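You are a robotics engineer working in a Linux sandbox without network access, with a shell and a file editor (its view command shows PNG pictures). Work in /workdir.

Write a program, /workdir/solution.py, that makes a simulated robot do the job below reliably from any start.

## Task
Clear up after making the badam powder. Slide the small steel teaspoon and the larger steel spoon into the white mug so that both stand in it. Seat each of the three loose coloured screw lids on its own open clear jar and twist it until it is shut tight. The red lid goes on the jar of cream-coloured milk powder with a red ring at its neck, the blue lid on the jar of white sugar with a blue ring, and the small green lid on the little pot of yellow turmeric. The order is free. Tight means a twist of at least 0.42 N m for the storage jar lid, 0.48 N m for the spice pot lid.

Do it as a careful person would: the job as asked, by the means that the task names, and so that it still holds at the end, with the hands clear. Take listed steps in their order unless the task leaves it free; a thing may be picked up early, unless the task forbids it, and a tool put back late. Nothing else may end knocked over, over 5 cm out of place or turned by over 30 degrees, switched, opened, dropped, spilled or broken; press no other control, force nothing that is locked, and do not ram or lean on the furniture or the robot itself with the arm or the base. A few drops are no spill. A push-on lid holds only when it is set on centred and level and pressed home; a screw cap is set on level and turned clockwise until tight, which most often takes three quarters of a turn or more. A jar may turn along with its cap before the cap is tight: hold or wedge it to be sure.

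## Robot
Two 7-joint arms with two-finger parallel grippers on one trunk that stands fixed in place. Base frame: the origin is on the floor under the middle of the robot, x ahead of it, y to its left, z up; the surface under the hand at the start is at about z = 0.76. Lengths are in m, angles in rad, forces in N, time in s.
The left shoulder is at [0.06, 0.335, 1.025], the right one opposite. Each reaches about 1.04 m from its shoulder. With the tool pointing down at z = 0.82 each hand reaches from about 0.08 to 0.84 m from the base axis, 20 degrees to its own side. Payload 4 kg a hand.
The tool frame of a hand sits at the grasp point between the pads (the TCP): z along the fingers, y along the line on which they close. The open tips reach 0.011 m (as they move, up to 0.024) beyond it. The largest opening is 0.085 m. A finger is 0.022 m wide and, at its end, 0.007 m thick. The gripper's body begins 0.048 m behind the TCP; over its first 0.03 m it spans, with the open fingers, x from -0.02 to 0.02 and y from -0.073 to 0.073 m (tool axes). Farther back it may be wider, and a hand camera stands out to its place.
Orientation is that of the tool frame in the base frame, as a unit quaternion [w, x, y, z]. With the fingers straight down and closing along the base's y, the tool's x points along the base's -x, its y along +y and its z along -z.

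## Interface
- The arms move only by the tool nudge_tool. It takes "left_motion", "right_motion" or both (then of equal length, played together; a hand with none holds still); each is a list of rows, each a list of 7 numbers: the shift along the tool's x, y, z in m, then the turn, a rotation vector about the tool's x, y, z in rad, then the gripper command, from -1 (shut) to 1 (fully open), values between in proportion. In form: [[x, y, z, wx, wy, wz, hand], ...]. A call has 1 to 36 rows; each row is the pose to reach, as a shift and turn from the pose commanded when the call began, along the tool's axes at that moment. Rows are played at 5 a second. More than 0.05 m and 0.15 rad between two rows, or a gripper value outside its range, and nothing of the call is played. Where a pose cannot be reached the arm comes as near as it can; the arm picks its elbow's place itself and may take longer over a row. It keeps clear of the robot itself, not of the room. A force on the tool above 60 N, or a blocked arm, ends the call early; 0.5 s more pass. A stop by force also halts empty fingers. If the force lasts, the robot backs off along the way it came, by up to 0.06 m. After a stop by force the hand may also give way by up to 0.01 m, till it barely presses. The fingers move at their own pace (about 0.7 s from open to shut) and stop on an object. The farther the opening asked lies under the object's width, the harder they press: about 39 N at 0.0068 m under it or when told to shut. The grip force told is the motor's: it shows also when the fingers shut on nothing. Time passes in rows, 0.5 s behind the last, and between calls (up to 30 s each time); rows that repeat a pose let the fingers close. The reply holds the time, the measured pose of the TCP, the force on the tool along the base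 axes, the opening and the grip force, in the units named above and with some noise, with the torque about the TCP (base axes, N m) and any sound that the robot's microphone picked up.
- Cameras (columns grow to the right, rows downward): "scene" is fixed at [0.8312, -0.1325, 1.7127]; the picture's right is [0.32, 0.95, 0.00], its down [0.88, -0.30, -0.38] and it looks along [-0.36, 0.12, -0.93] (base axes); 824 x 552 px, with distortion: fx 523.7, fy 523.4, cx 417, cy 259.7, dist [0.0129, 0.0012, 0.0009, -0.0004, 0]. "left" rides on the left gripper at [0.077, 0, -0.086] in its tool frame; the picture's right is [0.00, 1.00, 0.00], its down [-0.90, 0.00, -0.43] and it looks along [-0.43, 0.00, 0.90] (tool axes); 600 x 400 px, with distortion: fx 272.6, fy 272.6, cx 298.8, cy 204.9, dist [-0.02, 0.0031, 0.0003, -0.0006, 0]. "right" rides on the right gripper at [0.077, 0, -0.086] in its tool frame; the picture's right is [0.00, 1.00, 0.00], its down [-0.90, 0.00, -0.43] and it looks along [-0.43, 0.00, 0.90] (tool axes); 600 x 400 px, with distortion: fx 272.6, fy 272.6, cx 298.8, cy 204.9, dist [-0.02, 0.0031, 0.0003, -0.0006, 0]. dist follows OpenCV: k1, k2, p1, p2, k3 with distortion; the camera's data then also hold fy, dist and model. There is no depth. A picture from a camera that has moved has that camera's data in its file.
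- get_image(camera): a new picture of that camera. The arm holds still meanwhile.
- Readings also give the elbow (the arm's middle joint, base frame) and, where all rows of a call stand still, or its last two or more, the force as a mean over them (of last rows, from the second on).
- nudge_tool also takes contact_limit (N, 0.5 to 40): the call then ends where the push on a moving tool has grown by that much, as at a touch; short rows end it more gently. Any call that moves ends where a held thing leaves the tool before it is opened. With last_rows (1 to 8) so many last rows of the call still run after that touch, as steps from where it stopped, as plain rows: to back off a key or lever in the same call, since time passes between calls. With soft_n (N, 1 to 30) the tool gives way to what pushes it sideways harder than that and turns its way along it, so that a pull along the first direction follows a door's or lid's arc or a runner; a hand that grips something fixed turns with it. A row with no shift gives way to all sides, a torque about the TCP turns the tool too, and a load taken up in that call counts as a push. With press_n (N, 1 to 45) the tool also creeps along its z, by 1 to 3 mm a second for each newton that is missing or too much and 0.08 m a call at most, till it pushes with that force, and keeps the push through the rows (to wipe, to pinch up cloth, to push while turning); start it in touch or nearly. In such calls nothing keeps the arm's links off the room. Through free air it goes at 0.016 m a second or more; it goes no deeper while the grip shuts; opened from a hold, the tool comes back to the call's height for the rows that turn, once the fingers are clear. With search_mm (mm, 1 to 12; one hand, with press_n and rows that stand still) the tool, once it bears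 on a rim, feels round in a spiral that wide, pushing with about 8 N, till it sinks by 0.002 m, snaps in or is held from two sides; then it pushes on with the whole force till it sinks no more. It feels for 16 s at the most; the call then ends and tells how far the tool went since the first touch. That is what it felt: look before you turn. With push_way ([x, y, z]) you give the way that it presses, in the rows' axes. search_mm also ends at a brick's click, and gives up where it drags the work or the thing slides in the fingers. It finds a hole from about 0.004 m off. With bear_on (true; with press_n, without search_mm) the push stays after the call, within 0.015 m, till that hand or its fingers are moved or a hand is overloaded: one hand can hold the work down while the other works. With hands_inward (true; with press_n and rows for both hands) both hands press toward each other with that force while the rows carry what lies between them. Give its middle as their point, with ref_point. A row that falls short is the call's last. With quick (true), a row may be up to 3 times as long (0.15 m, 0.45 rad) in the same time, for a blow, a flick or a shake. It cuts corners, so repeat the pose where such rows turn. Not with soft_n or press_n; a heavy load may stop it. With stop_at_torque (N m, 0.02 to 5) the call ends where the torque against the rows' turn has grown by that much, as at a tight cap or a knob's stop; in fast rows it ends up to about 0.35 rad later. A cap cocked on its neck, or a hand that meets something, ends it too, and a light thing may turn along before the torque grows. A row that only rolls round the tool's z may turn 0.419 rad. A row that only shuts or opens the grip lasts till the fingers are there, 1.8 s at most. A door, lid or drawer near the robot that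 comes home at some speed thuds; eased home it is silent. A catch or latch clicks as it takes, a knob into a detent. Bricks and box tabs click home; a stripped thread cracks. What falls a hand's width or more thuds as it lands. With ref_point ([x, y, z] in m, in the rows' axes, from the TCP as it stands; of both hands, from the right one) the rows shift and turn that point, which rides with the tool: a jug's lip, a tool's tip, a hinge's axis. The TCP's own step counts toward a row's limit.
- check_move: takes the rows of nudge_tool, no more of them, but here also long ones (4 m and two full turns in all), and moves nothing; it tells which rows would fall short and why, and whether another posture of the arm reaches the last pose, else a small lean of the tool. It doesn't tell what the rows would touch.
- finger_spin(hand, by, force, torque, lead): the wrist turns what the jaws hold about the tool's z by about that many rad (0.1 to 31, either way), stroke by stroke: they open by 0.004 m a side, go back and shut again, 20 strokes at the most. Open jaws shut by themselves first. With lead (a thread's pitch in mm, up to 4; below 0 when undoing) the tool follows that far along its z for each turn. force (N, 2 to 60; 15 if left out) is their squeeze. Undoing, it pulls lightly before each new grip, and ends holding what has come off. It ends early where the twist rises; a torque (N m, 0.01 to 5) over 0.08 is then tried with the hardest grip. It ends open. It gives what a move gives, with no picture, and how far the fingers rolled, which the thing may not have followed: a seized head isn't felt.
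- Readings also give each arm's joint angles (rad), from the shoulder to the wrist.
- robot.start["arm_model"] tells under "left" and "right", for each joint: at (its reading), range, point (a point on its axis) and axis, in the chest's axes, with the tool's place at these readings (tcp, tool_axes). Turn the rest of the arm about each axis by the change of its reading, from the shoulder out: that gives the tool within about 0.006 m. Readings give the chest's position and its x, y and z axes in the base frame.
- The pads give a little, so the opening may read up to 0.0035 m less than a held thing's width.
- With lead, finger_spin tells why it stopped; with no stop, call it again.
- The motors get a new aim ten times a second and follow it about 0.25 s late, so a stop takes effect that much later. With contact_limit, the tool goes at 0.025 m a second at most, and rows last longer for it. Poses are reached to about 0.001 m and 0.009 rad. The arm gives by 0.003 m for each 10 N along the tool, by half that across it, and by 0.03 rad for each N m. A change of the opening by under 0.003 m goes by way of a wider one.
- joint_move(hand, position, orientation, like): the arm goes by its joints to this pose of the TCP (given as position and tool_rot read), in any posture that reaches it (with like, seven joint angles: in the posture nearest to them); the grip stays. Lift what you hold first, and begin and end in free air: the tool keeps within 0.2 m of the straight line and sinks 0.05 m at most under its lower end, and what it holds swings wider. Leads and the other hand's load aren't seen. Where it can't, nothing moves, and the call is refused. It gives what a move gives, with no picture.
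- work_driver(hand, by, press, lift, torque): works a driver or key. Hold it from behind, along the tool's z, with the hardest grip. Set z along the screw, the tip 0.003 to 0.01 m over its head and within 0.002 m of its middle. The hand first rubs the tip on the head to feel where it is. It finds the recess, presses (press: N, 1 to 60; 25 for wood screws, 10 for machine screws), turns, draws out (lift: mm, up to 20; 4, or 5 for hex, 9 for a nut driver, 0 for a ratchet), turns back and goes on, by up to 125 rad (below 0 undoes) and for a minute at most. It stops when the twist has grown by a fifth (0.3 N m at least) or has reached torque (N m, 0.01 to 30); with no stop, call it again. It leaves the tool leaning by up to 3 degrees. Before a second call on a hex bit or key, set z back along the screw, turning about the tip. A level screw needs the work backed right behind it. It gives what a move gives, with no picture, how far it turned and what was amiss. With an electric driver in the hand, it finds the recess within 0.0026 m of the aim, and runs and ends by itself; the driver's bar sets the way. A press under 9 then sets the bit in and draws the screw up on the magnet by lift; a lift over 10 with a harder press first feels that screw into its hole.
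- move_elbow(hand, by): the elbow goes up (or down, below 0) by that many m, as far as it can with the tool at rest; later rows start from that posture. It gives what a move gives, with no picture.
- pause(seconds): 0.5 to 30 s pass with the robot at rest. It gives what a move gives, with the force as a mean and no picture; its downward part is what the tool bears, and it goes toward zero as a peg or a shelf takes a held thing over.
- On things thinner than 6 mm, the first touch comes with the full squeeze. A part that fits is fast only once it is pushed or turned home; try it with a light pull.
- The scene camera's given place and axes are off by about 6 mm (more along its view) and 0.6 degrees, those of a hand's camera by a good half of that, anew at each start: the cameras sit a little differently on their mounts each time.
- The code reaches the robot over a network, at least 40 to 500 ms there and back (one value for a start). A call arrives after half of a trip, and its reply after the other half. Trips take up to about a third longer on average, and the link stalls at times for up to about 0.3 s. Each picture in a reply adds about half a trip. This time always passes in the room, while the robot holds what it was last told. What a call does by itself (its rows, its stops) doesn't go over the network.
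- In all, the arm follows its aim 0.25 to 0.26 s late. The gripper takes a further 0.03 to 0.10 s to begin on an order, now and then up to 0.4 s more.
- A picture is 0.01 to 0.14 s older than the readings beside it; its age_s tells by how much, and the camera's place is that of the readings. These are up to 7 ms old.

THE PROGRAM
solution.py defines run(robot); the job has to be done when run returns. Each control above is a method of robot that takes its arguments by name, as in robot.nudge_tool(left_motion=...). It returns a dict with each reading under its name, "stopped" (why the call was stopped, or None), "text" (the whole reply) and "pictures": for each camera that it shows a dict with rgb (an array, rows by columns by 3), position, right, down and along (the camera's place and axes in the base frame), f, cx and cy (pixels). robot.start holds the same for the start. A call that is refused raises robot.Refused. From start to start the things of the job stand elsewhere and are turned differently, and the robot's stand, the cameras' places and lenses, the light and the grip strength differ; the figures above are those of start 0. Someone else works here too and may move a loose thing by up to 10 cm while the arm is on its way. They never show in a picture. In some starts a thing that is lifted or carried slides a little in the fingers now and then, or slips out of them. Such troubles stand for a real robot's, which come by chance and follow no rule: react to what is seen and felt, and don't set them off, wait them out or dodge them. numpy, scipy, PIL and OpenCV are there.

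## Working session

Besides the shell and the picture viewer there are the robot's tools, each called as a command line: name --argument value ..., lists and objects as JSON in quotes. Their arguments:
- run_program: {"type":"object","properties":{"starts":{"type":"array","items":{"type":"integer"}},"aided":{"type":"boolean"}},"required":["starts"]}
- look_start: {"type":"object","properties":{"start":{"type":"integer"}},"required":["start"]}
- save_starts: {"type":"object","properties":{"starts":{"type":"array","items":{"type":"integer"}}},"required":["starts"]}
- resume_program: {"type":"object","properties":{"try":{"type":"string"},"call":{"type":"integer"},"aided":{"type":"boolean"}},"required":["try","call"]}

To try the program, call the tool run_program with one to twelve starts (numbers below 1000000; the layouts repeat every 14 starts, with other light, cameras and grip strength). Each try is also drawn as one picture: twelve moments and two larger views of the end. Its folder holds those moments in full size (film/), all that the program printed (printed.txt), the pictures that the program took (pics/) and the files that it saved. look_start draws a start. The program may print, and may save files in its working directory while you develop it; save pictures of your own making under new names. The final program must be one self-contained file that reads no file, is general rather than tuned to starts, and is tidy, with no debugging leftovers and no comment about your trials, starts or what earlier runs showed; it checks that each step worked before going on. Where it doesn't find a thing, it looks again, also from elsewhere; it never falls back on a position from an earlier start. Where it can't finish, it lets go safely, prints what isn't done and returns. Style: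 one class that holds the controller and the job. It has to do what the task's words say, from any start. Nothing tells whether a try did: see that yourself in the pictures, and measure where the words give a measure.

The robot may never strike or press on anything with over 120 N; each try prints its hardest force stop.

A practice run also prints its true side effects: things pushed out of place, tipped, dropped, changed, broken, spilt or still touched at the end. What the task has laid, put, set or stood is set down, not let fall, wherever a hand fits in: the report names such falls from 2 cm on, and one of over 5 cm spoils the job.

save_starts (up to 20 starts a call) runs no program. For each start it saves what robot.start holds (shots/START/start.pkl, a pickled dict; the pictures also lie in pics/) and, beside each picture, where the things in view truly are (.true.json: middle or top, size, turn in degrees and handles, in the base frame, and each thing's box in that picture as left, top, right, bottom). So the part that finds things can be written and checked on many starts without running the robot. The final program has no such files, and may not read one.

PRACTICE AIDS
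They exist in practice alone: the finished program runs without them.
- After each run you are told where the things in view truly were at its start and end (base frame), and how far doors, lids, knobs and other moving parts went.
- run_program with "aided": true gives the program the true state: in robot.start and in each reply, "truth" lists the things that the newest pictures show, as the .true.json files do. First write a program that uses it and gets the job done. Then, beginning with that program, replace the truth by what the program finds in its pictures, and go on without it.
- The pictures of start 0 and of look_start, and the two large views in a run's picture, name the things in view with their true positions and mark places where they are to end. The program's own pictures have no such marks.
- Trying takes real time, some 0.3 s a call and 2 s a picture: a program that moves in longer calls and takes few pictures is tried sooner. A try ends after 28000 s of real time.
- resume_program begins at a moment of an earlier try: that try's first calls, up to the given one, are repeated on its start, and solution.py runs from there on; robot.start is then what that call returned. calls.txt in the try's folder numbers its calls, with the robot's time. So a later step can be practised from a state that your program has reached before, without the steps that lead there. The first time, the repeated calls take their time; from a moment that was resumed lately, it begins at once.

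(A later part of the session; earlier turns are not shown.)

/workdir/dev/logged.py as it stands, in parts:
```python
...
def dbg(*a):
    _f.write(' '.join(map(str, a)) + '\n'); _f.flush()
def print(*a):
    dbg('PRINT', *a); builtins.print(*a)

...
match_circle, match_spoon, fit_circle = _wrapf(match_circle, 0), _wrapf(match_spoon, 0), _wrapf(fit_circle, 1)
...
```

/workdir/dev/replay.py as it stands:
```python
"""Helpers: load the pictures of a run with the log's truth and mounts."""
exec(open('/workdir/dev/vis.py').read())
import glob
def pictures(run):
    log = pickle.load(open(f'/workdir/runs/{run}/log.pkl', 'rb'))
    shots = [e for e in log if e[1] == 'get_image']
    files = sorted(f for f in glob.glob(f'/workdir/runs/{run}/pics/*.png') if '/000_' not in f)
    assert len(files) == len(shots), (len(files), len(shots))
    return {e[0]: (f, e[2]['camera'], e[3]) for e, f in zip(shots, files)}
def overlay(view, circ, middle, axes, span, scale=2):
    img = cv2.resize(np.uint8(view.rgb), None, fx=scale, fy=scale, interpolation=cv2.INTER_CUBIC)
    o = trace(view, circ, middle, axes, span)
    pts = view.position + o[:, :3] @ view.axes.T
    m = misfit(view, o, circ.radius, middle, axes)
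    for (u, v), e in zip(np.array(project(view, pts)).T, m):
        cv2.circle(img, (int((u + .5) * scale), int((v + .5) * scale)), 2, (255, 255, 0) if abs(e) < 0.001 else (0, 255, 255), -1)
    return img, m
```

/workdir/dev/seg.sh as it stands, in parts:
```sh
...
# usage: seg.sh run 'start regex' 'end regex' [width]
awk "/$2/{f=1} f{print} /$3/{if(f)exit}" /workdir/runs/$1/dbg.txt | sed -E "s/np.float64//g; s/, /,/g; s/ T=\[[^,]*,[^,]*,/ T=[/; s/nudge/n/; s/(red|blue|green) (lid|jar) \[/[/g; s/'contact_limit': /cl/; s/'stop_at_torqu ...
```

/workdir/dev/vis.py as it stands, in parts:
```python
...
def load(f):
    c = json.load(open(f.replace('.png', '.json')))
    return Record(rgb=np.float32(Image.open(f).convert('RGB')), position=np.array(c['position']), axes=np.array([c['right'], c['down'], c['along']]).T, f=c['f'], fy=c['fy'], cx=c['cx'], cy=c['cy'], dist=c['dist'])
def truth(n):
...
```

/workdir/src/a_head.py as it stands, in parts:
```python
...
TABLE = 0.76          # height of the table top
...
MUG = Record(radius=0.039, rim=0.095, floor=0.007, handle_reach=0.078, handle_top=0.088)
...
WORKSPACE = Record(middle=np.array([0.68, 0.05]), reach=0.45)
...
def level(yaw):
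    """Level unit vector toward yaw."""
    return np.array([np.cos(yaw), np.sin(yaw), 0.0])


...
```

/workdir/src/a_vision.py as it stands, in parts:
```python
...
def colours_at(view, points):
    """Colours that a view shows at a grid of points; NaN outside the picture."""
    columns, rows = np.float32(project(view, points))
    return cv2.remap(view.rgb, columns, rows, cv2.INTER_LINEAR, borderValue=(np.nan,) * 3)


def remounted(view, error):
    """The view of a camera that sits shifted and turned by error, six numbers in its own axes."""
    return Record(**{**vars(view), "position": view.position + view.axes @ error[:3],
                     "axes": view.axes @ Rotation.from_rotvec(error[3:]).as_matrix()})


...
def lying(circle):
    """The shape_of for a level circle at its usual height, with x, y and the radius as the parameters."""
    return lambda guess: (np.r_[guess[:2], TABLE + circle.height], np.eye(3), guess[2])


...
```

View /workdir/runs/025_start115/film.png

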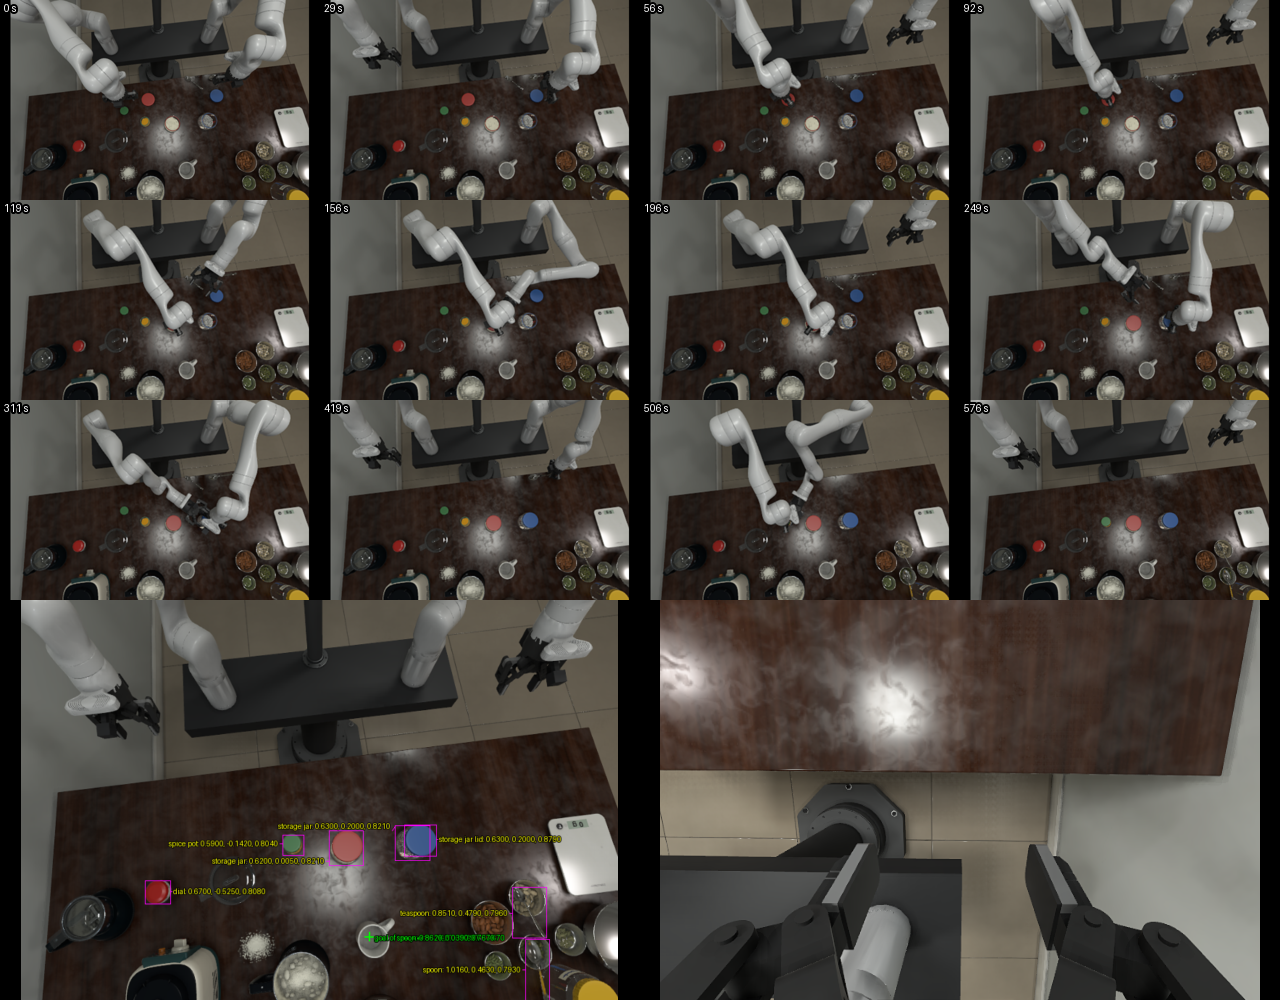

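```bash
cd /workdir && cat > dev/mugfeat.py <<'E'
exec(open('/workdir/dev/replay.py').read())
import re
C=Record(kind="rim", colour="white", radius=MUG.radius - 0.001, height=MUG.rim)
around=np.array([level(a) for a in np.arange(48)*np.pi/24])
def cands(v,middle,reach,k):
    out=[]; global peak; p0=peak; S={}
    def spy(score,origin,cell): S['s']=score.copy(),origin,cell; return p0(score,origin,cell)
    peak=spy; match_circle(v,C,middle,reach); peak=p0
    s,o,c=S['s']
    for _ in range(k):
        sc,pl=peak(s,o,c); i,j=np.rint((pl-o)/c).astype(int); s[max(0,i-12):i+12,max(0,j-12):j+12]=-1
        if sc<0.45: break
        fit,share=fit_circle(v,C,lying(C),np.r_[pl,C.radius],(0.004,0.002)); out.append((sc,share,fit))
    return out
def feats(v,fit):
    mid=np.r_[fit[:2],TABLE+MUG.rim]
    rim=colours_at(v,mid+np.array([fit[2]])[:,None,None]*around)[0]
    ins=colours_at(v,mid+(fit[2]*np.linspace(0.3,0.85,12))[:,None,None]*around)
    w=np.nanmedian(rim,0); rb=rim.min(1)
    n=ins/w; b=n.mean(2)
    return dict(rim=w.min(),even=np.nanpercentile(rb,15)/np.nanpercentile(rb,85),bright=np.nanmedian(b),chroma=np.nanmedian((n.max(2)-n.min(2))/(b+.02)),rough=np.nanmedian(np.abs(np.diff(b,axis=1))/(b[:,1:]+.02)))
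rows=[]
def do(tag,v,true,middle,reach):
    for sc,share,fit in cands(v,middle,reach,4):
        if share<0.4 or abs(fit[2]/C.radius-1)>0.12: continue
        f=feats(v,fit); rows.append((np.linalg.norm(fit[:2]-true)<0.025,tag,sc,share,fit,f))
for s in range(20): do(f'scene shot{s}',load(f'/workdir/shots/{s}/pics/000_scene.png'),truth(s)['mug'][:2],WORKSPACE.middle,0.55)
for run in sorted(glob.glob('/workdir/runs/02[235]*')):
    run=run.split('/')[-1]; P=pictures(run); txt=open(f'/workdir/runs/{run}/dbg.txt').read()
    sc=[n for n in P if P[n][1]=='scene']
    for n,tag in ((sc[0],'scene'),(sc[-1],'scene end')):
        f,cam,e=P[n]; do(f'{tag} {run}',remounted(load(f),e['mount']),np.array(e['true']['mug']['centre'][:2]),WORKSPACE.middle,0.55)
    for n in re.findall(r'\[(\d+)\] picture (?:left|right)\n +spot mug 0.13',txt):
        f,cam,e=P[int(n)]; do(f'hand {run}:{n}',remounted(load(f),e['mount']),np.array(e['true']['mug']['centre'][:2]),e['place']['mug'],0.2)
pickle.dump(rows,open('/tmp/mug.pkl','wb'))
E
time python3 dev/mugfeat.py; python3 - <<'E'
import pickle,numpy as np
np.set_printoptions(precision=3,suppress=True,linewidth=200)
rows=pickle.load(open('/tmp/mug.pkl','rb'))
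for kind in ('scene','hand'):
  for t in (True,False):
    R=[r for r in rows if r[0]==t and r[1].startswith(kind)]
    print(kind,t,len(R))
    if not R: continue
    for k,vals in [('score',[r[2] for r in R]),('share',[r[3] for r in R]),('radius',[r[4][2]*1000 for r in R])]+[(k,[r[5][k] for r in R]) for k in R[0][5]]:
        print('    ',k,np.percentile(vals,[0,3,25,50,75,97,100]))
E
```

```text
scene True 92
     score [0.821 0.902 0.961 0.99  1.    1.    1.   ]
     share [0.942 0.95  0.967 1.    1.    1.    1.   ]
     radius [37.312 37.549 37.845 37.953 38.054 38.425 38.632]
     rim [151.595 158.716 168.61  195.943 215.303 234.365 249.999]
     even [0.839 0.866 0.908 0.932 0.948 0.963 0.973]
     bright [0.32  0.329 0.38  0.495 0.531 0.558 0.722]
     chroma [0.007 0.008 0.015 0.022 0.029 0.046 0.063]
     rough [0.012 0.014 0.02  0.022 0.045 0.06  0.065]
scene False 128
     score [0.45  0.454 0.501 0.625 0.851 0.966 1.   ]
     share [0.417 0.433 0.558 0.842 0.992 1.    1.   ]
     radius [36.496 37.    38.213 39.108 39.458 40.191 41.742]
     rim [ 40.841  55.428  78.509  89.434 106.697 146.104 157.086]
     even [0.219 0.274 0.485 0.574 0.633 0.896 0.927]
     bright [0.354 0.454 0.509 0.7   0.98  1.095 1.588]
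     chroma [0.012 0.021 0.044 0.119 0.303 0.363 0.382]
     rough [0.003 0.004 0.015 0.109 0.131 0.193 0.235]
hand True 79
     score [0.583 0.639 0.839 0.943 1.    1.    1.   ]
     share [0.833 0.833 0.867 0.975 1.    1.    1.   ]
     radius [37.791 37.857 37.942 37.998 38.037 38.287 38.323]
     rim [150.262 164.05  190.933 205.369 221.353 244.99  253.76 ]
     even [0.345 0.389 0.494 0.903 0.922 0.96  0.974]
     bright [0.377 0.398 0.45  0.493 0.543 0.62  0.636]
     chroma [0.005 0.007 0.017 0.027 0.036 0.046 0.05 ]
     rough [0.007 0.008 0.02  0.037 0.049 0.071 0.097]
hand False 32
     score [0.451 0.453 0.468 0.494 0.55  0.736 0.742]
     share [0.442 0.442 0.51  0.579 0.696 0.976 0.983]
     radius [36.99  37.129 37.91  39.126 40.027 40.342 40.425]
     rim [ 71.645  73.69   97.808 115.018 143.573 153.468 157.024]
     even [0.073 0.108 0.282 0.45  0.588 0.729 0.764]
     bright [0.576 0.6   0.671 0.76  0.816 1.072 1.467]
     chroma [0.01  0.01  0.073 0.113 0.15  0.698 0.733]
     rough [0.008 0.008 0.046 0.073 0.09  0.139 0.14 ]
real	0m31.566s
user	0m34.156s
sys	0m4.515s
```

```bash
cd /workdir && python3 - <<'E'
import pickle,numpy as np
np.set_printoptions(precision=3,suppress=True,linewidth=200)
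rows=pickle.load(open('/tmp/mug.pkl','rb'))
for r in rows:
    f=r[5]
    if not r[0] and f['chroma']<0.09 and f['rough']<0.11 and f['bright']<0.85: print(r[1],round(r[2],2),round(r[3],2),r[4],{k:round(float(v),3) for k,v in f.items()})
print()
for r in rows:
    f=r[5]
    if r[0] and (f['bright']>0.62 or f['chroma']>0.048 or f['rough']>0.07): print(r[1],round(r[2],2),round(r[3],2),r[4],{k:round(float(v),3) for k,v in f.items()})
E
grep -n -B3 -A3 "REFUSED" runs/025_start108/dbg.txt runs/025_start112/dbg.txt runs/025_start114/dbg.txt | cut -c1-210 | grep -v spot
```

```text
scene shot4 0.56 0.58 [ 1.148 -0.346  0.038] {'rim': 99.297, 'even': 0.513, 'bright': 0.354, 'chroma': 0.041, 'rough': 0.03}
scene shot13 0.72 0.83 [ 1.122 -0.4    0.038] {'rim': 86.946, 'even': 0.61, 'bright': 0.502, 'chroma': 0.033, 'rough': 0.037}
hand 022_start11:178 0.54 0.97 [0.809 0.411 0.039] {'rim': 147.195, 'even': 0.686, 'bright': 0.825, 'chroma': 0.089, 'rough': 0.053}
scene 022_start13 0.73 0.83 [ 1.122 -0.4    0.038] {'rim': 87.916, 'even': 0.627, 'bright': 0.495, 'chroma': 0.036, 'rough': 0.035}
scene end 022_start13 0.72 0.83 [ 1.137 -0.4    0.038] {'rim': 87.553, 'even': 0.626, 'bright': 0.505, 'chroma': 0.034, 'rough': 0.037}
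scene end 022_start13 0.54 0.65 [ 1.149 -0.31   0.038] {'rim': 77.838, 'even': 0.677, 'bright': 0.621, 'chroma': 0.032, 'rough': 0.048}
hand 023_start103:220 0.51 0.52 [ 1.025 -0.173  0.038] {'rim': 157.024, 'even': 0.552, 'bright': 0.789, 'chroma': 0.031, 'rough': 0.085}
scene 023_start104 0.88 1.0 [ 1.108 -0.254  0.039] {'rim': 104.674, 'even': 0.596, 'bright': 0.499, 'chroma': 0.025, 'rough': 0.014}
scene 023_start104 0.85 0.88 [ 1.095 -0.344  0.038] {'rim': 111.763, 'even': 0.5, 'bright': 0.502, 'chroma': 0.02, 'rough': 0.014}
scene end 023_start104 0.92 1.0 [ 1.102 -0.261  0.038] {'rim': 106.473, 'even': 0.605, 'bright': 0.51, 'chroma': 0.032, 'rough': 0.015}
scene end 023_start104 0.83 0.92 [ 1.09  -0.351  0.038] {'rim': 111.293, 'even': 0.513, 'bright': 0.517, 'chroma': 0.025, 'rough': 0.013}
scene end 023_start106 0.46 0.88 [0.911 0.536 0.037] {'rim': 97.219, 'even': 0.646, 'bright': 0.78, 'chroma': 0.086, 'rough': 0.058}
hand 025_start103:174 0.5 0.55 [ 1.022 -0.173  0.039] {'rim': 151.981, 'even': 0.591, 'bright': 0.783, 'chroma': 0.039, 'rough': 0.088}
hand 025_start103:199 0.5 0.49 [ 1.025 -0.172  0.037] {'rim': 153.128, 'even': 0.553, 'bright': 0.758, 'chroma': 0.036, 'rough': 0.088}
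scene 025_start104 0.88 1.0 [ 1.108 -0.254  0.039] {'rim': 104.674, 'even': 0.597, 'bright': 0.499, 'chroma': 0.025, 'rough': 0.014}
scene 025_start104 0.85 0.88 [ 1.095 -0.344  0.038] {'rim': 111.763, 'even': 0.5, 'bright': 0.502, 'chroma': 0.02, 'rough': 0.014}
scene end 025_start104 0.94 1.0 [ 1.103 -0.261  0.038] {'rim': 106.379, 'even': 0.597, 'bright': 0.512, 'chroma': 0.031, 'rough': 0.015}
scene end 025_start104 0.82 0.89 [ 1.09  -0.351  0.038] {'rim': 114.783, 'even': 0.504, 'bright': 0.508, 'chroma': 0.027, 'rough': 0.015}
scene end 025_start115 0.81 0.92 [0.937 0.435 0.039] {'rim': 91.552, 'even': 0.415, 'bright': 0.627, 'chroma': 0.066, 'rough': 0.093}
scene 025_start118 0.97 0.99 [ 1.085 -0.26   0.038] {'rim': 129.832, 'even': 0.576, 'bright': 0.508, 'chroma': 0.06, 'rough': 0.012}
scene 025_start118 0.95 0.9 [ 1.072 -0.35   0.038] {'rim': 136.942, 'even': 0.648, 'bright': 0.447, 'chroma': 0.038, 'rough': 0.014}
scene end 025_start118 0.99 0.98 [ 1.102 -0.259  0.038] {'rim': 129.609, 'even': 0.595, 'bright': 0.51, 'chroma': 0.062, 'rough': 0.013}
scene end 025_start118 0.95 0.9 [ 1.089 -0.35   0.038] {'rim': 135.559, 'even': 0.652, 'bright': 0.453, 'chroma': 0.04, 'rough': 0.014}
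hand 025_start118:181 0.48 0.46 [0.881 0.654 0.037] {'rim': 147.688, 'even': 0.424, 'bright': 0.742, 'chroma': 0.01, 'rough': 0.008}
hand 025_start118:181 0.47 0.57 [0.957 0.506 0.037] {'rim': 97.324, 'even': 0.545, 'bright': 0.723, 'chroma': 0.07, 'rough': 0.022}
hand 025_start118:183 0.46 0.62 [0.954 0.509 0.04 ] {'rim': 97.84, 'even': 0.587, 'bright': 0.706, 'chroma': 0.074, 'rough': 0.024}
hand 025_start118:213 0.48 0.44 [0.878 0.657 0.037] {'rim': 136.241, 'even': 0.421, 'bright': 0.742, 'chroma': 0.01, 'rough': 0.008}
hand 025_start118:213 0.46 0.56 [0.956 0.507 0.038] {'rim': 97.864, 'even': 0.556, 'bright': 0.673, 'chroma': 0.069, 'rough': 0.022}
scene 025_start119 0.76 0.94 [ 1.163 -0.307  0.039] {'rim': 88.578, 'even': 0.706, 'bright': 0.482, 'chroma': 0.036, 'rough': 0.017}
scene 025_start119 0.5 0.62 [ 1.175 -0.216  0.039] {'rim': 86.204, 'even': 0.715, 'bright': 0.53, 'chroma': 0.05, 'rough': 0.014}
scene end 025_start119 0.85 0.95 [ 1.142 -0.3    0.039] {'rim': 90.81, 'even': 0.724, 'bright': 0.488, 'chroma': 0.036, 'rough': 0.016}
scene end 025_start119 0.63 0.77 [ 1.154 -0.209  0.04 ] {'rim': 97.734, 'even': 0.799, 'bright': 0.487, 'chroma': 0.069, 'rough': 0.015}

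scene shot17 1.0 1.0 [0.855 0.039 0.038] {'rim': 214.864, 'even': 0.933, 'bright': 0.633, 'chroma': 0.013, 'rough': 0.022}
hand 022_start1:210 0.82 0.85 [0.858 0.165 0.038] {'rim': 201.452, 'even': 0.486, 'bright': 0.435, 'chroma': 0.05, 'rough': 0.059}
hand 022_start10:198 0.81 0.88 [0.913 0.176 0.038] {'rim': 207.558, 'even': 0.419, 'bright': 0.438, 'chroma': 0.021, 'rough': 0.071}
scene end 022_start5 0.92 0.97 [0.93  0.023 0.038] {'rim': 159.393, 'even': 0.873, 'bright': 0.4, 'chroma': 0.063, 'rough': 0.038}
hand 023_start102:225 0.87 0.87 [0.94  0.107 0.038] {'rim': 189.814, 'even': 0.438, 'bright': 0.421, 'chroma': 0.036, 'rough': 0.072}
scene 023_start109 1.0 1.0 [0.728 0.174 0.038] {'rim': 203.656, 'even': 0.961, 'bright': 0.722, 'chroma': 0.025, 'rough': 0.012}
hand 025_start108:189 0.98 1.0 [0.913 0.176 0.038] {'rim': 209.688, 'even': 0.892, 'bright': 0.636, 'chroma': 0.028, 'rough': 0.016}
hand 025_start116:195 0.85 0.88 [0.94  0.106 0.038] {'rim': 199.942, 'even': 0.345, 'bright': 0.377, 'chroma': 0.039, 'rough': 0.084}
hand 025_start118:211 0.64 1.0 [0.93  0.244 0.038] {'rim': 243.318, 'even': 0.927, 'bright': 0.622, 'chroma': 0.005, 'rough': 0.008}
scene end 025_start119 0.96 0.96 [0.905 0.189 0.038] {'rim': 159.777, 'even': 0.895, 'bright': 0.366, 'chroma': 0.048, 'rough': 0.051}
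hand 025_start119:198 0.83 0.89 [0.906 0.189 0.038] {'rim': 195.858, 'even': 0.433, 'bright': 0.377, 'chroma': 0.041, 'rough': 0.097}
runs/025_start108/dbg.txt-205-[144] 289.8 nudge r p=[0.6444 0.2275 0.8426] y=0.68 pi=1.47 F=[-0.1, -0.4, 0.0] T=[0.03, -0.02, 0.02] o=0.0851 g=0.0  | blue lid [0.678, 0.255, 0.879] y14.0 t0 | blue jar [0.678, 0
runs/025_start108/dbg.txt-206-[145] 290.9 nudge l p=[0.6791 0.2553 0.8871] y=-0.89 pi=-0.00 F=[0.3, 0.4, 0.3] T=[0.0, 0.01, 0.01] o=0.085 g=0.1  oF=[0.0, -0.3, -0.6] oT=-0.04 oo=0.0851 | blue lid [0.678, 0.255,
runs/025_start108/dbg.txt-207-[146] 293.8 nudge r p=[0.5231 0.1305 0.9904] y=0.68 pi=0.95 F=[-0.1, 0.1, 0.8] T=[-0.01, 0.03, 0.01] o=0.0851 g=0.0  | blue lid [0.678, 0.255, 0.879] y14.0 t0 | blue jar [0.678, 0.
runs/025_start108/dbg.txt:208:REFUSED joint_move joint_move was refused: it found no way there; nothing moved
runs/025_start108/dbg.txt-209-PRINT Setback: joint_move was refused: it found no way there; nothing moved.
runs/025_start108/dbg.txt-210-[147] 299.3 joint r p=[ 0.3094 -0.4531  1.0601] y=-0.00 pi=0.25 F=[-0.2, -0.1, -0.6] T=[0.0, 0.01, -0.01] o=0.0851 g=0.0  dq=0.01 | blue lid [0.678, 0.255, 0.879] y14.0 t0 | blue j
runs/025_start108/dbg.txt-211-[148] 300.6 nudge l p=[0.6784 0.2543 0.9474] y=-0.90 pi=-0.00 F=[-1.1, 0.3, -1.3] T=[0.04, -0.02, 0.01] o=0.085 g=0.0  | blue lid [0.678, 0.255, 0.879] y14.0 t0 | blue jar [0.678, 
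--
runs/025_start112/dbg.txt-165-[107] 207.2 nudge l p=[0.6821 0.2035 0.8892] y=1.14 pi=0.00 F=[-0.4, 0.4, 5.9] T=[-0.06, 0.2, -0.05] o=0.0798 g=21.8 {'press_n': 6} | blue lid [0.682, 0.204, 0.882] y-90.0 t0 in[ 0
runs/025_start112/dbg.txt-166-[108] picture left
runs/025_start112/dbg.txt-167-     held [ 1.5 -0.6  1.3] 0.058 [0.98] top [0.6821 0.2051 0.8879] err [ 0.1  1.1 -1.6]
runs/025_start112/dbg.txt:168:REFUSED joint_move joint_move was refused: it found no way there; nothing moved
runs/025_start112/dbg.txt-169-PRINT Setback: joint_move was refused: it found no way there; nothing moved.
runs/025_start112/dbg.txt-170-[109] 210.0 nudge l p=[0.6818 0.2037 0.8839] y=1.14 pi=0.00 F=[0.6, -0.3, 0.1] T=[-0.01, 0.01, -0.01] o=0.0852 g=0.0  | blue lid [0.682, 0.204, 0.882] y-90.0 t0 | blue jar [0.682, 
runs/025_start112/dbg.txt-171-[110] 211.4 nudge l p=[0.6815 0.2029 0.9444] y=1.14 pi=0.00 F=[-0.1, -0.5, 0.4] T=[-0.01, 0.02, 0.0] o=0.0852 g=0.0  | blue lid [0.682, 0.204, 0.882] y-90.0 t0 | blue jar [0.682, 0
--
runs/025_start114/dbg.txt-301-[204] 391.2 nudge l p=[ 0.864  -0.0401  0.9173] y=-0.45 pi=1.27 F=[0.4, 0.0, 0.6] T=[0.03, 0.01, -0.02] o=0.0322 g=0.0  | spoon [0.908, -0.063, 0.844] y153.0 t56 | mug [0.88, -0.05
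runs/025_start114/dbg.txt-302-[205] 392.4 nudge l p=[ 0.8626 -0.0401  0.9902] y=-0.45 pi=1.27 F=[0.5, -0.1, 0.5] T=[-0.01, 0.01, -0.01] o=0.0322 g=0.0  | spoon [0.908, -0.063, 0.844] y153.0 t56 | mug [0.88, -0.
runs/025_start114/dbg.txt-303-=== DONE spoon
runs/025_start114/dbg.txt:304:REFUSED joint_move joint_move was refused: it found no way there; nothing moved
runs/025_start114/dbg.txt-305-PRINT While clearing the hands: joint_move was refused: it found no way there; nothing moved.
runs/025_start114/dbg.txt-306-[206] picture scene
```

```bash
cd /workdir && awk '/=== spoon spoon/{f=1} f' runs/025_start113/dbg.txt | awk '/=== jar/{s=1} /=== spoon/{s=0} !s' | grep -v "spot \(red\|blue\|green\)" | sed -E "s/np.float64//g; s/, /,/g; s/ T=\[[^]]*\]//; s/ \| mug \[[^]]*\] y[-0-9.]* t0//; s/ +/ /g; s/([^0-9])0\./\1./g" | cut -c1-190 | head -130
```

```text
=== spoon spoon
[191] 398.9 joint l p=[.4733 .2252 1.0095] y=-1.73 pi=-.01 F=[-.7,.8,.5] o=.0322 g=.1 dq=.03 | spoon [.481,.276,.769] y79.0 t0
[192] 400.3 nudge l p=[.4731 .2258 .9509] y=-1.73 pi=.01 F=[.1,.2,-.6] o=.0852 g=.1 | spoon [.481,.276,.769] y79.0 t0
[193] picture left
 spot spoon .13 err [.5 1.5] a0 scores [.6 .49]
[194] 402.8 nudge l p=[.4734 .226 .893 ] y=-1.73 pi=.01 F=[-.1,-.4,.1] o=.0852 g=.0 | spoon [.481,.276,.769] y79.0 t0
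[195] picture left
 spot spoon .13 err [. 2.] a1 scores [.62 .52]
 plan {'cost': (.25),'along': (.045),'lean': (.0),'askew': (.0),'gap': (.04)} left
[196] 405.4 nudge l p=[.4735 .226 .8932] y=-1.73 pi=.01 F=[.0,.9,.2] o=.0322 g=.1 | spoon [.481,.276,.769] y79.0 t0
[197] 407.4 nudge l p=[.4716 .229 .8025] y=-1.74 pi=.00 F=[.1,.5,-.3] o=.0322 g=.1 | spoon [.525,.339,.769] y80.0 t14
[198] 409.3 nudge l p=[.4718 .2283 .7833] y=-1.74 pi=.00 F=[.5,-.1,.9] o=.0322 g=.0 {'contact_limit': 2} | spoon [.525,.339,.769] y80.0 t14 stop
[199] 410.4 nudge l p=[.4718 .2285 .784 ] y=-1.74 pi=.00 F=[-.4,-.3,2.6] o=.0197 g=.0 | spoon [.525,.339,.769] y80.0 t14
[200] 412.1 nudge l p=[.4728 .2288 .7842] y=-1.74 pi=.00 F=[2.0,-.4,3.6] o=.0142 g=.5 | spoon [.525,.339,.769] y80.0 t14
[201] 413.2 nudge l p=[.4725 .2288 .7841] y=-1.74 pi=.00 F=[.7,.2,3.1] o=.0104 g=.7 | spoon [.525,.339,.769] y80.0 t14
[202] 415.0 nudge l p=[.4712 .2286 .7841] y=-1.74 pi=.00 F=[.1,.2,3.9] o=.0057 g=.1 | spoon [.525,.339,.769] y80.0 t14
[203] 416.2 nudge l p=[.4713 .2286 .7838] y=-1.74 pi=.00 F=[.3,-.2,3.1] o=.0 g=21.8 | spoon [.525,.339,.769] y80.0 t14
[204] 417.2 nudge l p=[.4713 .2286 .7838] y=-1.74 pi=.00 F=[.5,.1,2.5] o=.0 g=21.5 | spoon [.525,.339,.769] y80.0 t14
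[205] 418.5 nudge l p=[.4713 .2289 .7835] y=-1.74 pi=.00 F=[-.5,-.5,.9] o=.0319 g=.0 | spoon [.525,.339,.769] y80.0 t14
[206] 421.1 nudge l p=[.4721 .2292 .9918] y=-1.74 pi=.00 F=[.3,.0,-.6] o=.0319 g=.2 | spoon [.525,.339,.769] y80.0 t14
[207] 422.3 joint l p=[.4718 .2285 1.01 ] y=-1.74 pi=-.00 F=[-.4,-.3,-.8] o=.0319 g=.1 dq=.03 | spoon [.525,.339,.769] y80.0 t14
[208] 423.7 nudge l p=[.4713 .2279 .9515] y=-1.74 pi=-.00 F=[.1,.3,.2] o=.0853 g=.1 | spoon [.525,.339,.769] y80.0 t14
[209] picture left
 spot spoon .13 err NONE scores [.11 .33]
PRINT Setback: the spoon is not to be seen where it was.
[210] 426.3 nudge l p=[.4718 .2275 .9918] y=-1.74 pi=-.00 F=[.7,.5,-.4] o=.0853 g=.1 | spoon [.525,.339,.769] y80.0 t14
[211] 427.4 nudge l p=[.4721 .2279 .9912] y=-1.74 pi=-.00 F=[-.4,.6,1.0] o=.0853 g=.0 | spoon [.525,.339,.769] y80.0 t14
[212] 430.7 joint l p=[.3076 .4523 1.0601] y=-.00 pi=.25 F=[.4,-.2,-.3] o=.0853 g=.2 dq=.01 | spoon [.525,.339,.769] y80.0 t14
[213] picture scene
 spot teaspoon .2 err NONE scores [.25]
 spot mug .13 err [ .7 -. ] scores [.99 .98]
 spot spoon .45 err [ . -1.] a1 scores [.58 .61]
=== spoon spoon
[268] 549.4 joint l p=[.5169 .2887 1.0094] y=-1.73 pi=.00 F=[-.1,-.5,-.1] o=.0685 g=.1 dq=.00 | spoon [.525,.339,.769] y80.0 t14
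[269] 550.8 nudge l p=[.5176 .2889 .9516] y=-1.73 pi=-.00 F=[.8,-.1,-.1] o=.0853 g=.1 | spoon [.525,.339,.769] y80.0 t14
[270] picture left
 spot spoon .13 err [.5 1.5] a1 scores [.55 .55]
[271] 553.5 nudge l p=[.5177 .289 .893 ] y=-1.73 pi=-.00 F=[.7,-1.2,.0] o=.0853 g=.0 | spoon [.525,.339,.769] y80.0 t14
[272] picture left
 spot spoon .13 err [1. 4.] a1 scores [.48 .48]
 plan {'cost': (.25),'along': (.045),'lean': (.0),'askew': (.0),'gap': (.04)} left
[273] 556.1 nudge l p=[.5178 .289 .8932] y=-1.73 pi=-.00 F=[-.4,.1,.5] o=.0321 g=.1 | spoon [.525,.339,.769] y80.0 t14
[274] 558.0 nudge l p=[.5183 .2945 .8034] y=-1.73 pi=-.00 F=[-.5,-.2,.6] o=.0321 g=.1 | spoon [.525,.339,.769] y80.0 t14
[275] 559.9 nudge l p=[.519 .2943 .7831] y=-1.73 pi=.00 F=[-.6,-.1,1.4] o=.0321 g=.1 {'contact_limit': 2} | spoon [.525,.339,.769] y80.0 t14 stop
[276] 561.4 nudge l p=[.5194 .2945 .7841] y=-1.73 pi=-.00 F=[.5,.6,1.8] o=.0201 g=.3 | spoon [.525,.339,.769] y80.0 t14
[277] 563.0 nudge l p=[.5183 .2946 .784 ] y=-1.73 pi=-.00 F=[-1.4,.0,2.7] o=.0147 g=1.0 | spoon [.525,.339,.769] y80.0 t14
[278] 564.2 nudge l p=[.5188 .2947 .784 ] y=-1.73 pi=-.00 F=[-1.2,-.3,2.3] o=.0112 g=.7 | spoon [.525,.339,.769] y80.0 t13
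[279] 565.4 nudge l p=[.5188 .2947 .784 ] y=-1.73 pi=-.00 F=[-.5,.2,3.4] o=.0112 g=15.3 | spoon [.525,.339,.769] y80.0 t14
[280] 566.3 nudge l p=[.5186 .2946 .7841] y=-1.73 pi=-.00 F=[.0,.0,3.1] o=.0112 g=25.7 | spoon [.525,.339,.769] y80.0 t14
[281] 567.6 nudge l p=[.5184 .2935 .7981] y=-1.73 pi=-.00 F=[-.6,.1,-.2] o=.0112 g=25.7 | spoon [.525,.338,.783] y80.0 t14 in[-45. 1. 15.]
[282] 570.0 nudge l p=[.5177 .295 1.0105] y=-1.73 pi=-.00 F=[.2,.1,-1.0] o=.0027 g=10.8 | spoon [.528,.338,.98] y71.0 t90 in[-44. -3. 31.]
[283] 577.5 joint l p=[.6989 .1588 1.0448] y=.04 pi=.79 F=[.1,.1,.5] o=.0027 g=10.8 dq=.01 | spoon [.69,.162,.992] y164.0 t97 in[-44. -3. 31.]
[284] picture left
 spot mug .13 err [-. -.1] scores [.92 .95]
[285] 580.7 nudge l p=[.89 .1736 1.0222] y=.04 pi=1.27 F=[-.3,.6,-.4] o=.0027 g=11.1 | spoon [.906,.178,.971] y100.0 t99 in[-44. -4. 30.]
[286] 583.1 nudge l p=[.8872 .1733 .9895] y=.04 pi=1.27 F=[-.2,.0,-.6] o=.0027 g=11.3 {'contact_limit': 2} | spoon [.906,.178,.938] y82.0 t100 in[-44. -4. 33.] stop
[287] 586.9 nudge l p=[.6992 .1593 1.0438] y=.04 pi=.81 F=[-.4,.2,-.6] o=.0027 g=10.5 | spoon [.693,.162,.99] y162.0 t97 in[-43. -3. 33.]
[288] picture left
 spot mug .13 err [-.2 -.2] scores [.95 .93]
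[289] 590.1 nudge l p=[.8899 .172 1.0221] y=.04 pi=1.28 F=[.7,-.5,-.2] o=.0027 g=11.0 | spoon [.908,.176,.971] y80.0 t99 in[-44. -3. 32.]
[290] 592.4 nudge l p=[.8873 .1729 .9907] y=.04 pi=1.27 F=[-1.2,-.2,.3] o=.0027 g=11.2 {'contact_limit': 2} | spoon [.906,.177,.94] y81.0 t99 in[-43. -4. 33.] stop
[291] 596.5 nudge l p=[.6995 .1583 1.0439] y=.04 pi=.79 F=[.6,-.1,.1] o=.0027 g=11.2 | spoon [.692,.162,.99] y162.0 t98 in[-44. -4. 33.]
[292] picture left
 spot mug .13 err [-.2 . ] scores [.95 .93]
[293] 599.8 nudge l p=[.8905 .1717 1.0215] y=.04 pi=1.27 F=[.1,.2,-.8] o=.0027 g=11.4 | spoon [.909,.176,.97] y84.0 t99 in[-44. -3. 33.]
[294] 602.2 nudge l p=[.8874 .1735 .9895] y=.05 pi=1.27 F=[.5,.0,-.2] o=.0027 g=11.3 {'contact_limit': 2} | spoon [.906,.178,.939] y83.0 t100 in[-43. -4. 33.] stop
[295] 606.0 nudge l p=[.6991 .1587 1.0442] y=.04 pi=.81 F=[-.4,-.1,-.5] o=.0027 g=11.5 | spoon [.693,.162,.99] y162.0 t97 in[-43. -4. 33.]
[296] picture left
 spot mug .13 err [ .1 -.1] scores [.95 .92]
[297] 609.2 nudge l p=[.8902 .1697 1.0216] y=.04 pi=1.27 F=[-.8,.1,-1.0] o=.0027 g=11.1 | spoon [.909,.174,.971] y80.0 t99 in[-43. -4. 33.]
[298] 611.6 nudge l p=[.8879 .17 .9911] y=.04 pi=1.27 F=[.6,.2,-.2] o=.0027 g=11.1 {'contact_limit': 2} | spoon [.906,.174,.94] y81.0 t99 in[-43. -3. 32.] stop
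[299] 615.4 nudge l p=[.6988 .16 1.0441] y=.04 pi=.80 F=[.2,.1,.3] o=.0027 g=10.6 | spoon [.692,.163,.99] y162.0 t98 in[-43. -3. 33.]
PRINT Setback: the spoon does not go into the mug.
[300] 616.4 nudge l p=[.6986 .16 1.044 ] y=.04 pi=.80 F=[-.4,-.6,-.8] o=.0027 g=11.0 | spoon [.692,.163,.99] y162.0 t98 in[-43. -3. 33.]
[301] 624.0 joint l p=[.5175 .295 1.0107] y=-1.73 pi=.00 F=[-.4,.5,-.7] o=.0027 g=11.2 dq=.01 | spoon [.528,.337,.978] y71.0 t92 in[-43. -4. 33.]
[302] 625.0 nudge l p=[.5181 .2937 1.0095] y=-1.73 pi=-.00 F=[1.1,.6,-.1] o=.0027 g=11.2 | spoon [.529,.336,.977] y71.0 t91 in[-43. -4. 33.]
[303] 634.9 nudge l p=[.5193 .2943 .7888] y=-1.73 pi=-.00 F=[.6,-.8,-.6] o=.0027 g=10.8 {'contact_limit': 4} | spoon [.53,.338,.775] y72.0 t87 in[-45. -4. 14.] stop
[304] 636.4 nudge l p=[.5194 .2943 .789 ] y=-1.73 pi=-.00 F=[.9,-1.0,-.4] o=.0226 g=.0 | spoon [.538,.336,.769] y60.0 t14
[305] 637.5 nudge l p=[.5193 .2942 .8305] y=-1.73 pi=-.00 F=[.2,.3,-.1] o=.0226 g=.1 | spoon [.538,.336,.769] y60.0 t14
[306] 639.5 nudge l p=[.5175 .2943 .9905] y=-1.73 pi=-.00 F=[.0,-.6,-.5] o=.0226 g=.1 | spoon [.538,.336,.769] y60.0 t14
[307] 643.2 joint l p=[.3076 .4525 1.0603] y=.00 pi=.25 F=[.0,-.5,.0] o=.0226 g=.0 dq=.00 | spoon [.538,.336,.769] y60.0 t14
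[308] picture scene
 spot teaspoon .2 err NONE scores [.24]
 spot mug .13 err [ .7 -. ] scores [1. .99]
 spot spoon .45 err [-1. -1.] a2 scores [.62 .67]
=== spoon spoon
[309] 652.0 joint l p=[.5145 .291 1.0099] y=-2.06 pi=-.00 F=[-.1,-.2,-.3] o=.0226 g=.0 dq=.01 | spoon [.538,.336,.769] y60.0 t14
[310] 653.4 nudge l p=[.5124 .2921 .951 ] y=-2.05 pi=.00 F=[-.3,-.1,.0] o=.0852 g=.0 | spoon [.538,.336,.769] y60.0 t14
[311] picture left
 spot spoon .13 err [1.5 2.5] a2 scores [.44 .41]
[312] 656.2 nudge l p=[.5133 .2923 .8918] y=-2.05 pi=.00 F=[-.2,-.1,-.4] o=.0852 g=.1 | spoon [.538,.336,.769] y60.0 t14
[313] picture left
 spot spoon .13 err [-. -1.] a1 scores [.4 .39]
 plan {'cost': (.25),'along': (.045),'lean': (.0),'askew': (.0),'gap': (.04)} left
[314] 658.7 nudge l p=[.5134 .2922 .892 ] y=-2.05 pi=.00 F=[.2,.3,.3] o=.0317 g=.0 | spoon [.538,.336,.769] y60.0 t14
[315] 660.7 nudge l p=[.5134 .291 .8021] y=-2.07 pi=.01 F=[.7,-.3,-.4] o=.0317 g=.1 | spoon [.538,.336,.769] y60.0 t14
[316] 662.6 nudge l p=[.5138 .291 .7834] y=-2.07 pi=.01 F=[.3,.3,1.1] o=.0324 g=.4 {'contact_limit': 2} | spoon [.538,.336,.769] y60.0 t14 stop
[317] 664.0 nudge l p=[.5137 .291 .7839] y=-2.07 pi=.00 F=[-1.0,1.4,2.8] o=.0193 g=.2 | spoon [.538,.336,.769] y60.0 t14
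[318] 665.2 nudge l p=[.5139 .2907 .784 ] y=-2.07 pi=.00 F=[.4,.5,2.3] o=.0143 g=.4 | spoon [.538,.336,.769] y60.0 t14
[319] 666.4 nudge l p=[.5138 .2908 .7841] y=-2.07 pi=.00 F=[-1.0,1.5,2.9] o=.0114 g=4.6 | spoon [.538,.336,.769] y60.0 t13
[320] 667.3 nudge l p=[.514 .2906 .7841] y=-2.08 pi=.00 F=[.0,.0,3.0] o=.0114 g=14.4 | spoon [.538,.335,.769] y60.0 t13
[321] 668.5 nudge l p=[.514 .2907 .7841] y=-2.08 pi=.00 F=[-1.0,.2,2.8] o=.0114 g=24.4 | spoon [.539,.335,.769] y60.0 t14
[322] 669.8 nudge l p=[.5149 .2925 .7978] y=-2.08 pi=-.01 F=[.4,.0,-.2] o=.0114 g=23.9 | spoon [.54,.337,.783] y60.0 t14 in[-51. -. 15.]
[323] 672.1 nudge l p=[.5127 .2904 1.0108] y=-2.08 pi=-.01 F=[.5,-.7,-.9] o=.0114 g=24.4 | spoon [.538,.335,.996] y59.0 t14 in[-51. -. 15.]
[324] 680.7 joint l p=[.6995 .1592 1.0438] y=.04 pi=.80 F=[-.1,.5,-.5] o=.0114 g=23.9 dq=.01 | spoon [.675,.159,.996] y180.0 t49 in[-51. -1. 16.]
[325] picture left
 spot mug .13 err [ .2 -.1] scores [.84 .88]
[326] 683.8 nudge l p=[.8902 .1726 1.02 ] y=.05 pi=1.27 F=[-.1,1.0,-1.2] o=.0114 g=23.9 | spoon [.89,.173,.967] y178.0 t74 in[-51. -1. 16.]
[327] 688.4 nudge l p=[.8793 .1739 .9366] y=.05 pi=1.27 F=[-.1,-.6,-.1] o=.0114 g=24.0 {'contact_limit': 2} | spoon [.878,.174,.884] y177.0 t74 in[-51. -. 14.] stop
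[328] 692.6 nudge l p=[.6985 .1601 1.0447] y=.04 pi=.79 F=[-.2,-.4,.8] o=.0114 g=24.3 | spoon [.673,.16,.998] y180.0 t48 in[-51. -1. 15.]
[329] picture left
 spot mug .13 err [ .2 -.2] scores [.84 .88]
[330] 695.8 nudge l p=[.8904 .1718 1.0205] y=.04 pi=1.27 F=[-.2,-.1,-.9] o=.0114 g=23.8 | spoon [.889,.172,.967] y175.0 t74 in[-52. -. 15.]
[331] 701.5 nudge l p=[.8766 .1758 .9091] y=.04 pi=1.28 F=[1.0,-.1,-.5] o=.0028 g=8.1 {'contact_limit': 2} | spoon [.875,.179,.858] y158.0 t97 in[-49. -3. 13.] stop
[332] 702.4 nudge l p=[.8768 .1759 .9101] y=.04 pi=1.27 F=[.1,1.0,.1] o=.032 g=.0 | spoon [.887,.171,.844] y174.0 t56
[333] 703.8 nudge l p=[.8767 .1757 .9097] y=.04 pi=1.27 F=[-.5,-.7,-.5] o=.032 g=.0 | spoon [.887,.171,.844] y174.0 t56
[334] 705.1 nudge l p=[.8382 .1741 .9215] y=.04 pi=1.27 F=[.6,-.2,.3] o=.032 g=.1 | spoon [.887,.171,.844] y174.0 t56
[335] 707.0 nudge l p=[.8398 .1748 .9885] y=.04 pi=1.27 F=[.6,.1,.5] o=.032 g=.0 | spoon [.887,.171,.844] y174.0 t56
=== DONE spoon
[336] 713.3 joint l p=[.3081 .4526 1.0596] y=.00 pi=.25 F=[.2,.6,.0] o=.032 g=.1 dq=.01 | spoon [.887,.171,.844] y174.0 t56
[337] picture scene
 spot spoon .2 err NONE scores [.25]
 spot teaspoon .2 err NONE scores [.25]
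 spot mug .13 err [.7 . ] scores [.97 .95]
cpu 44.463694748
```

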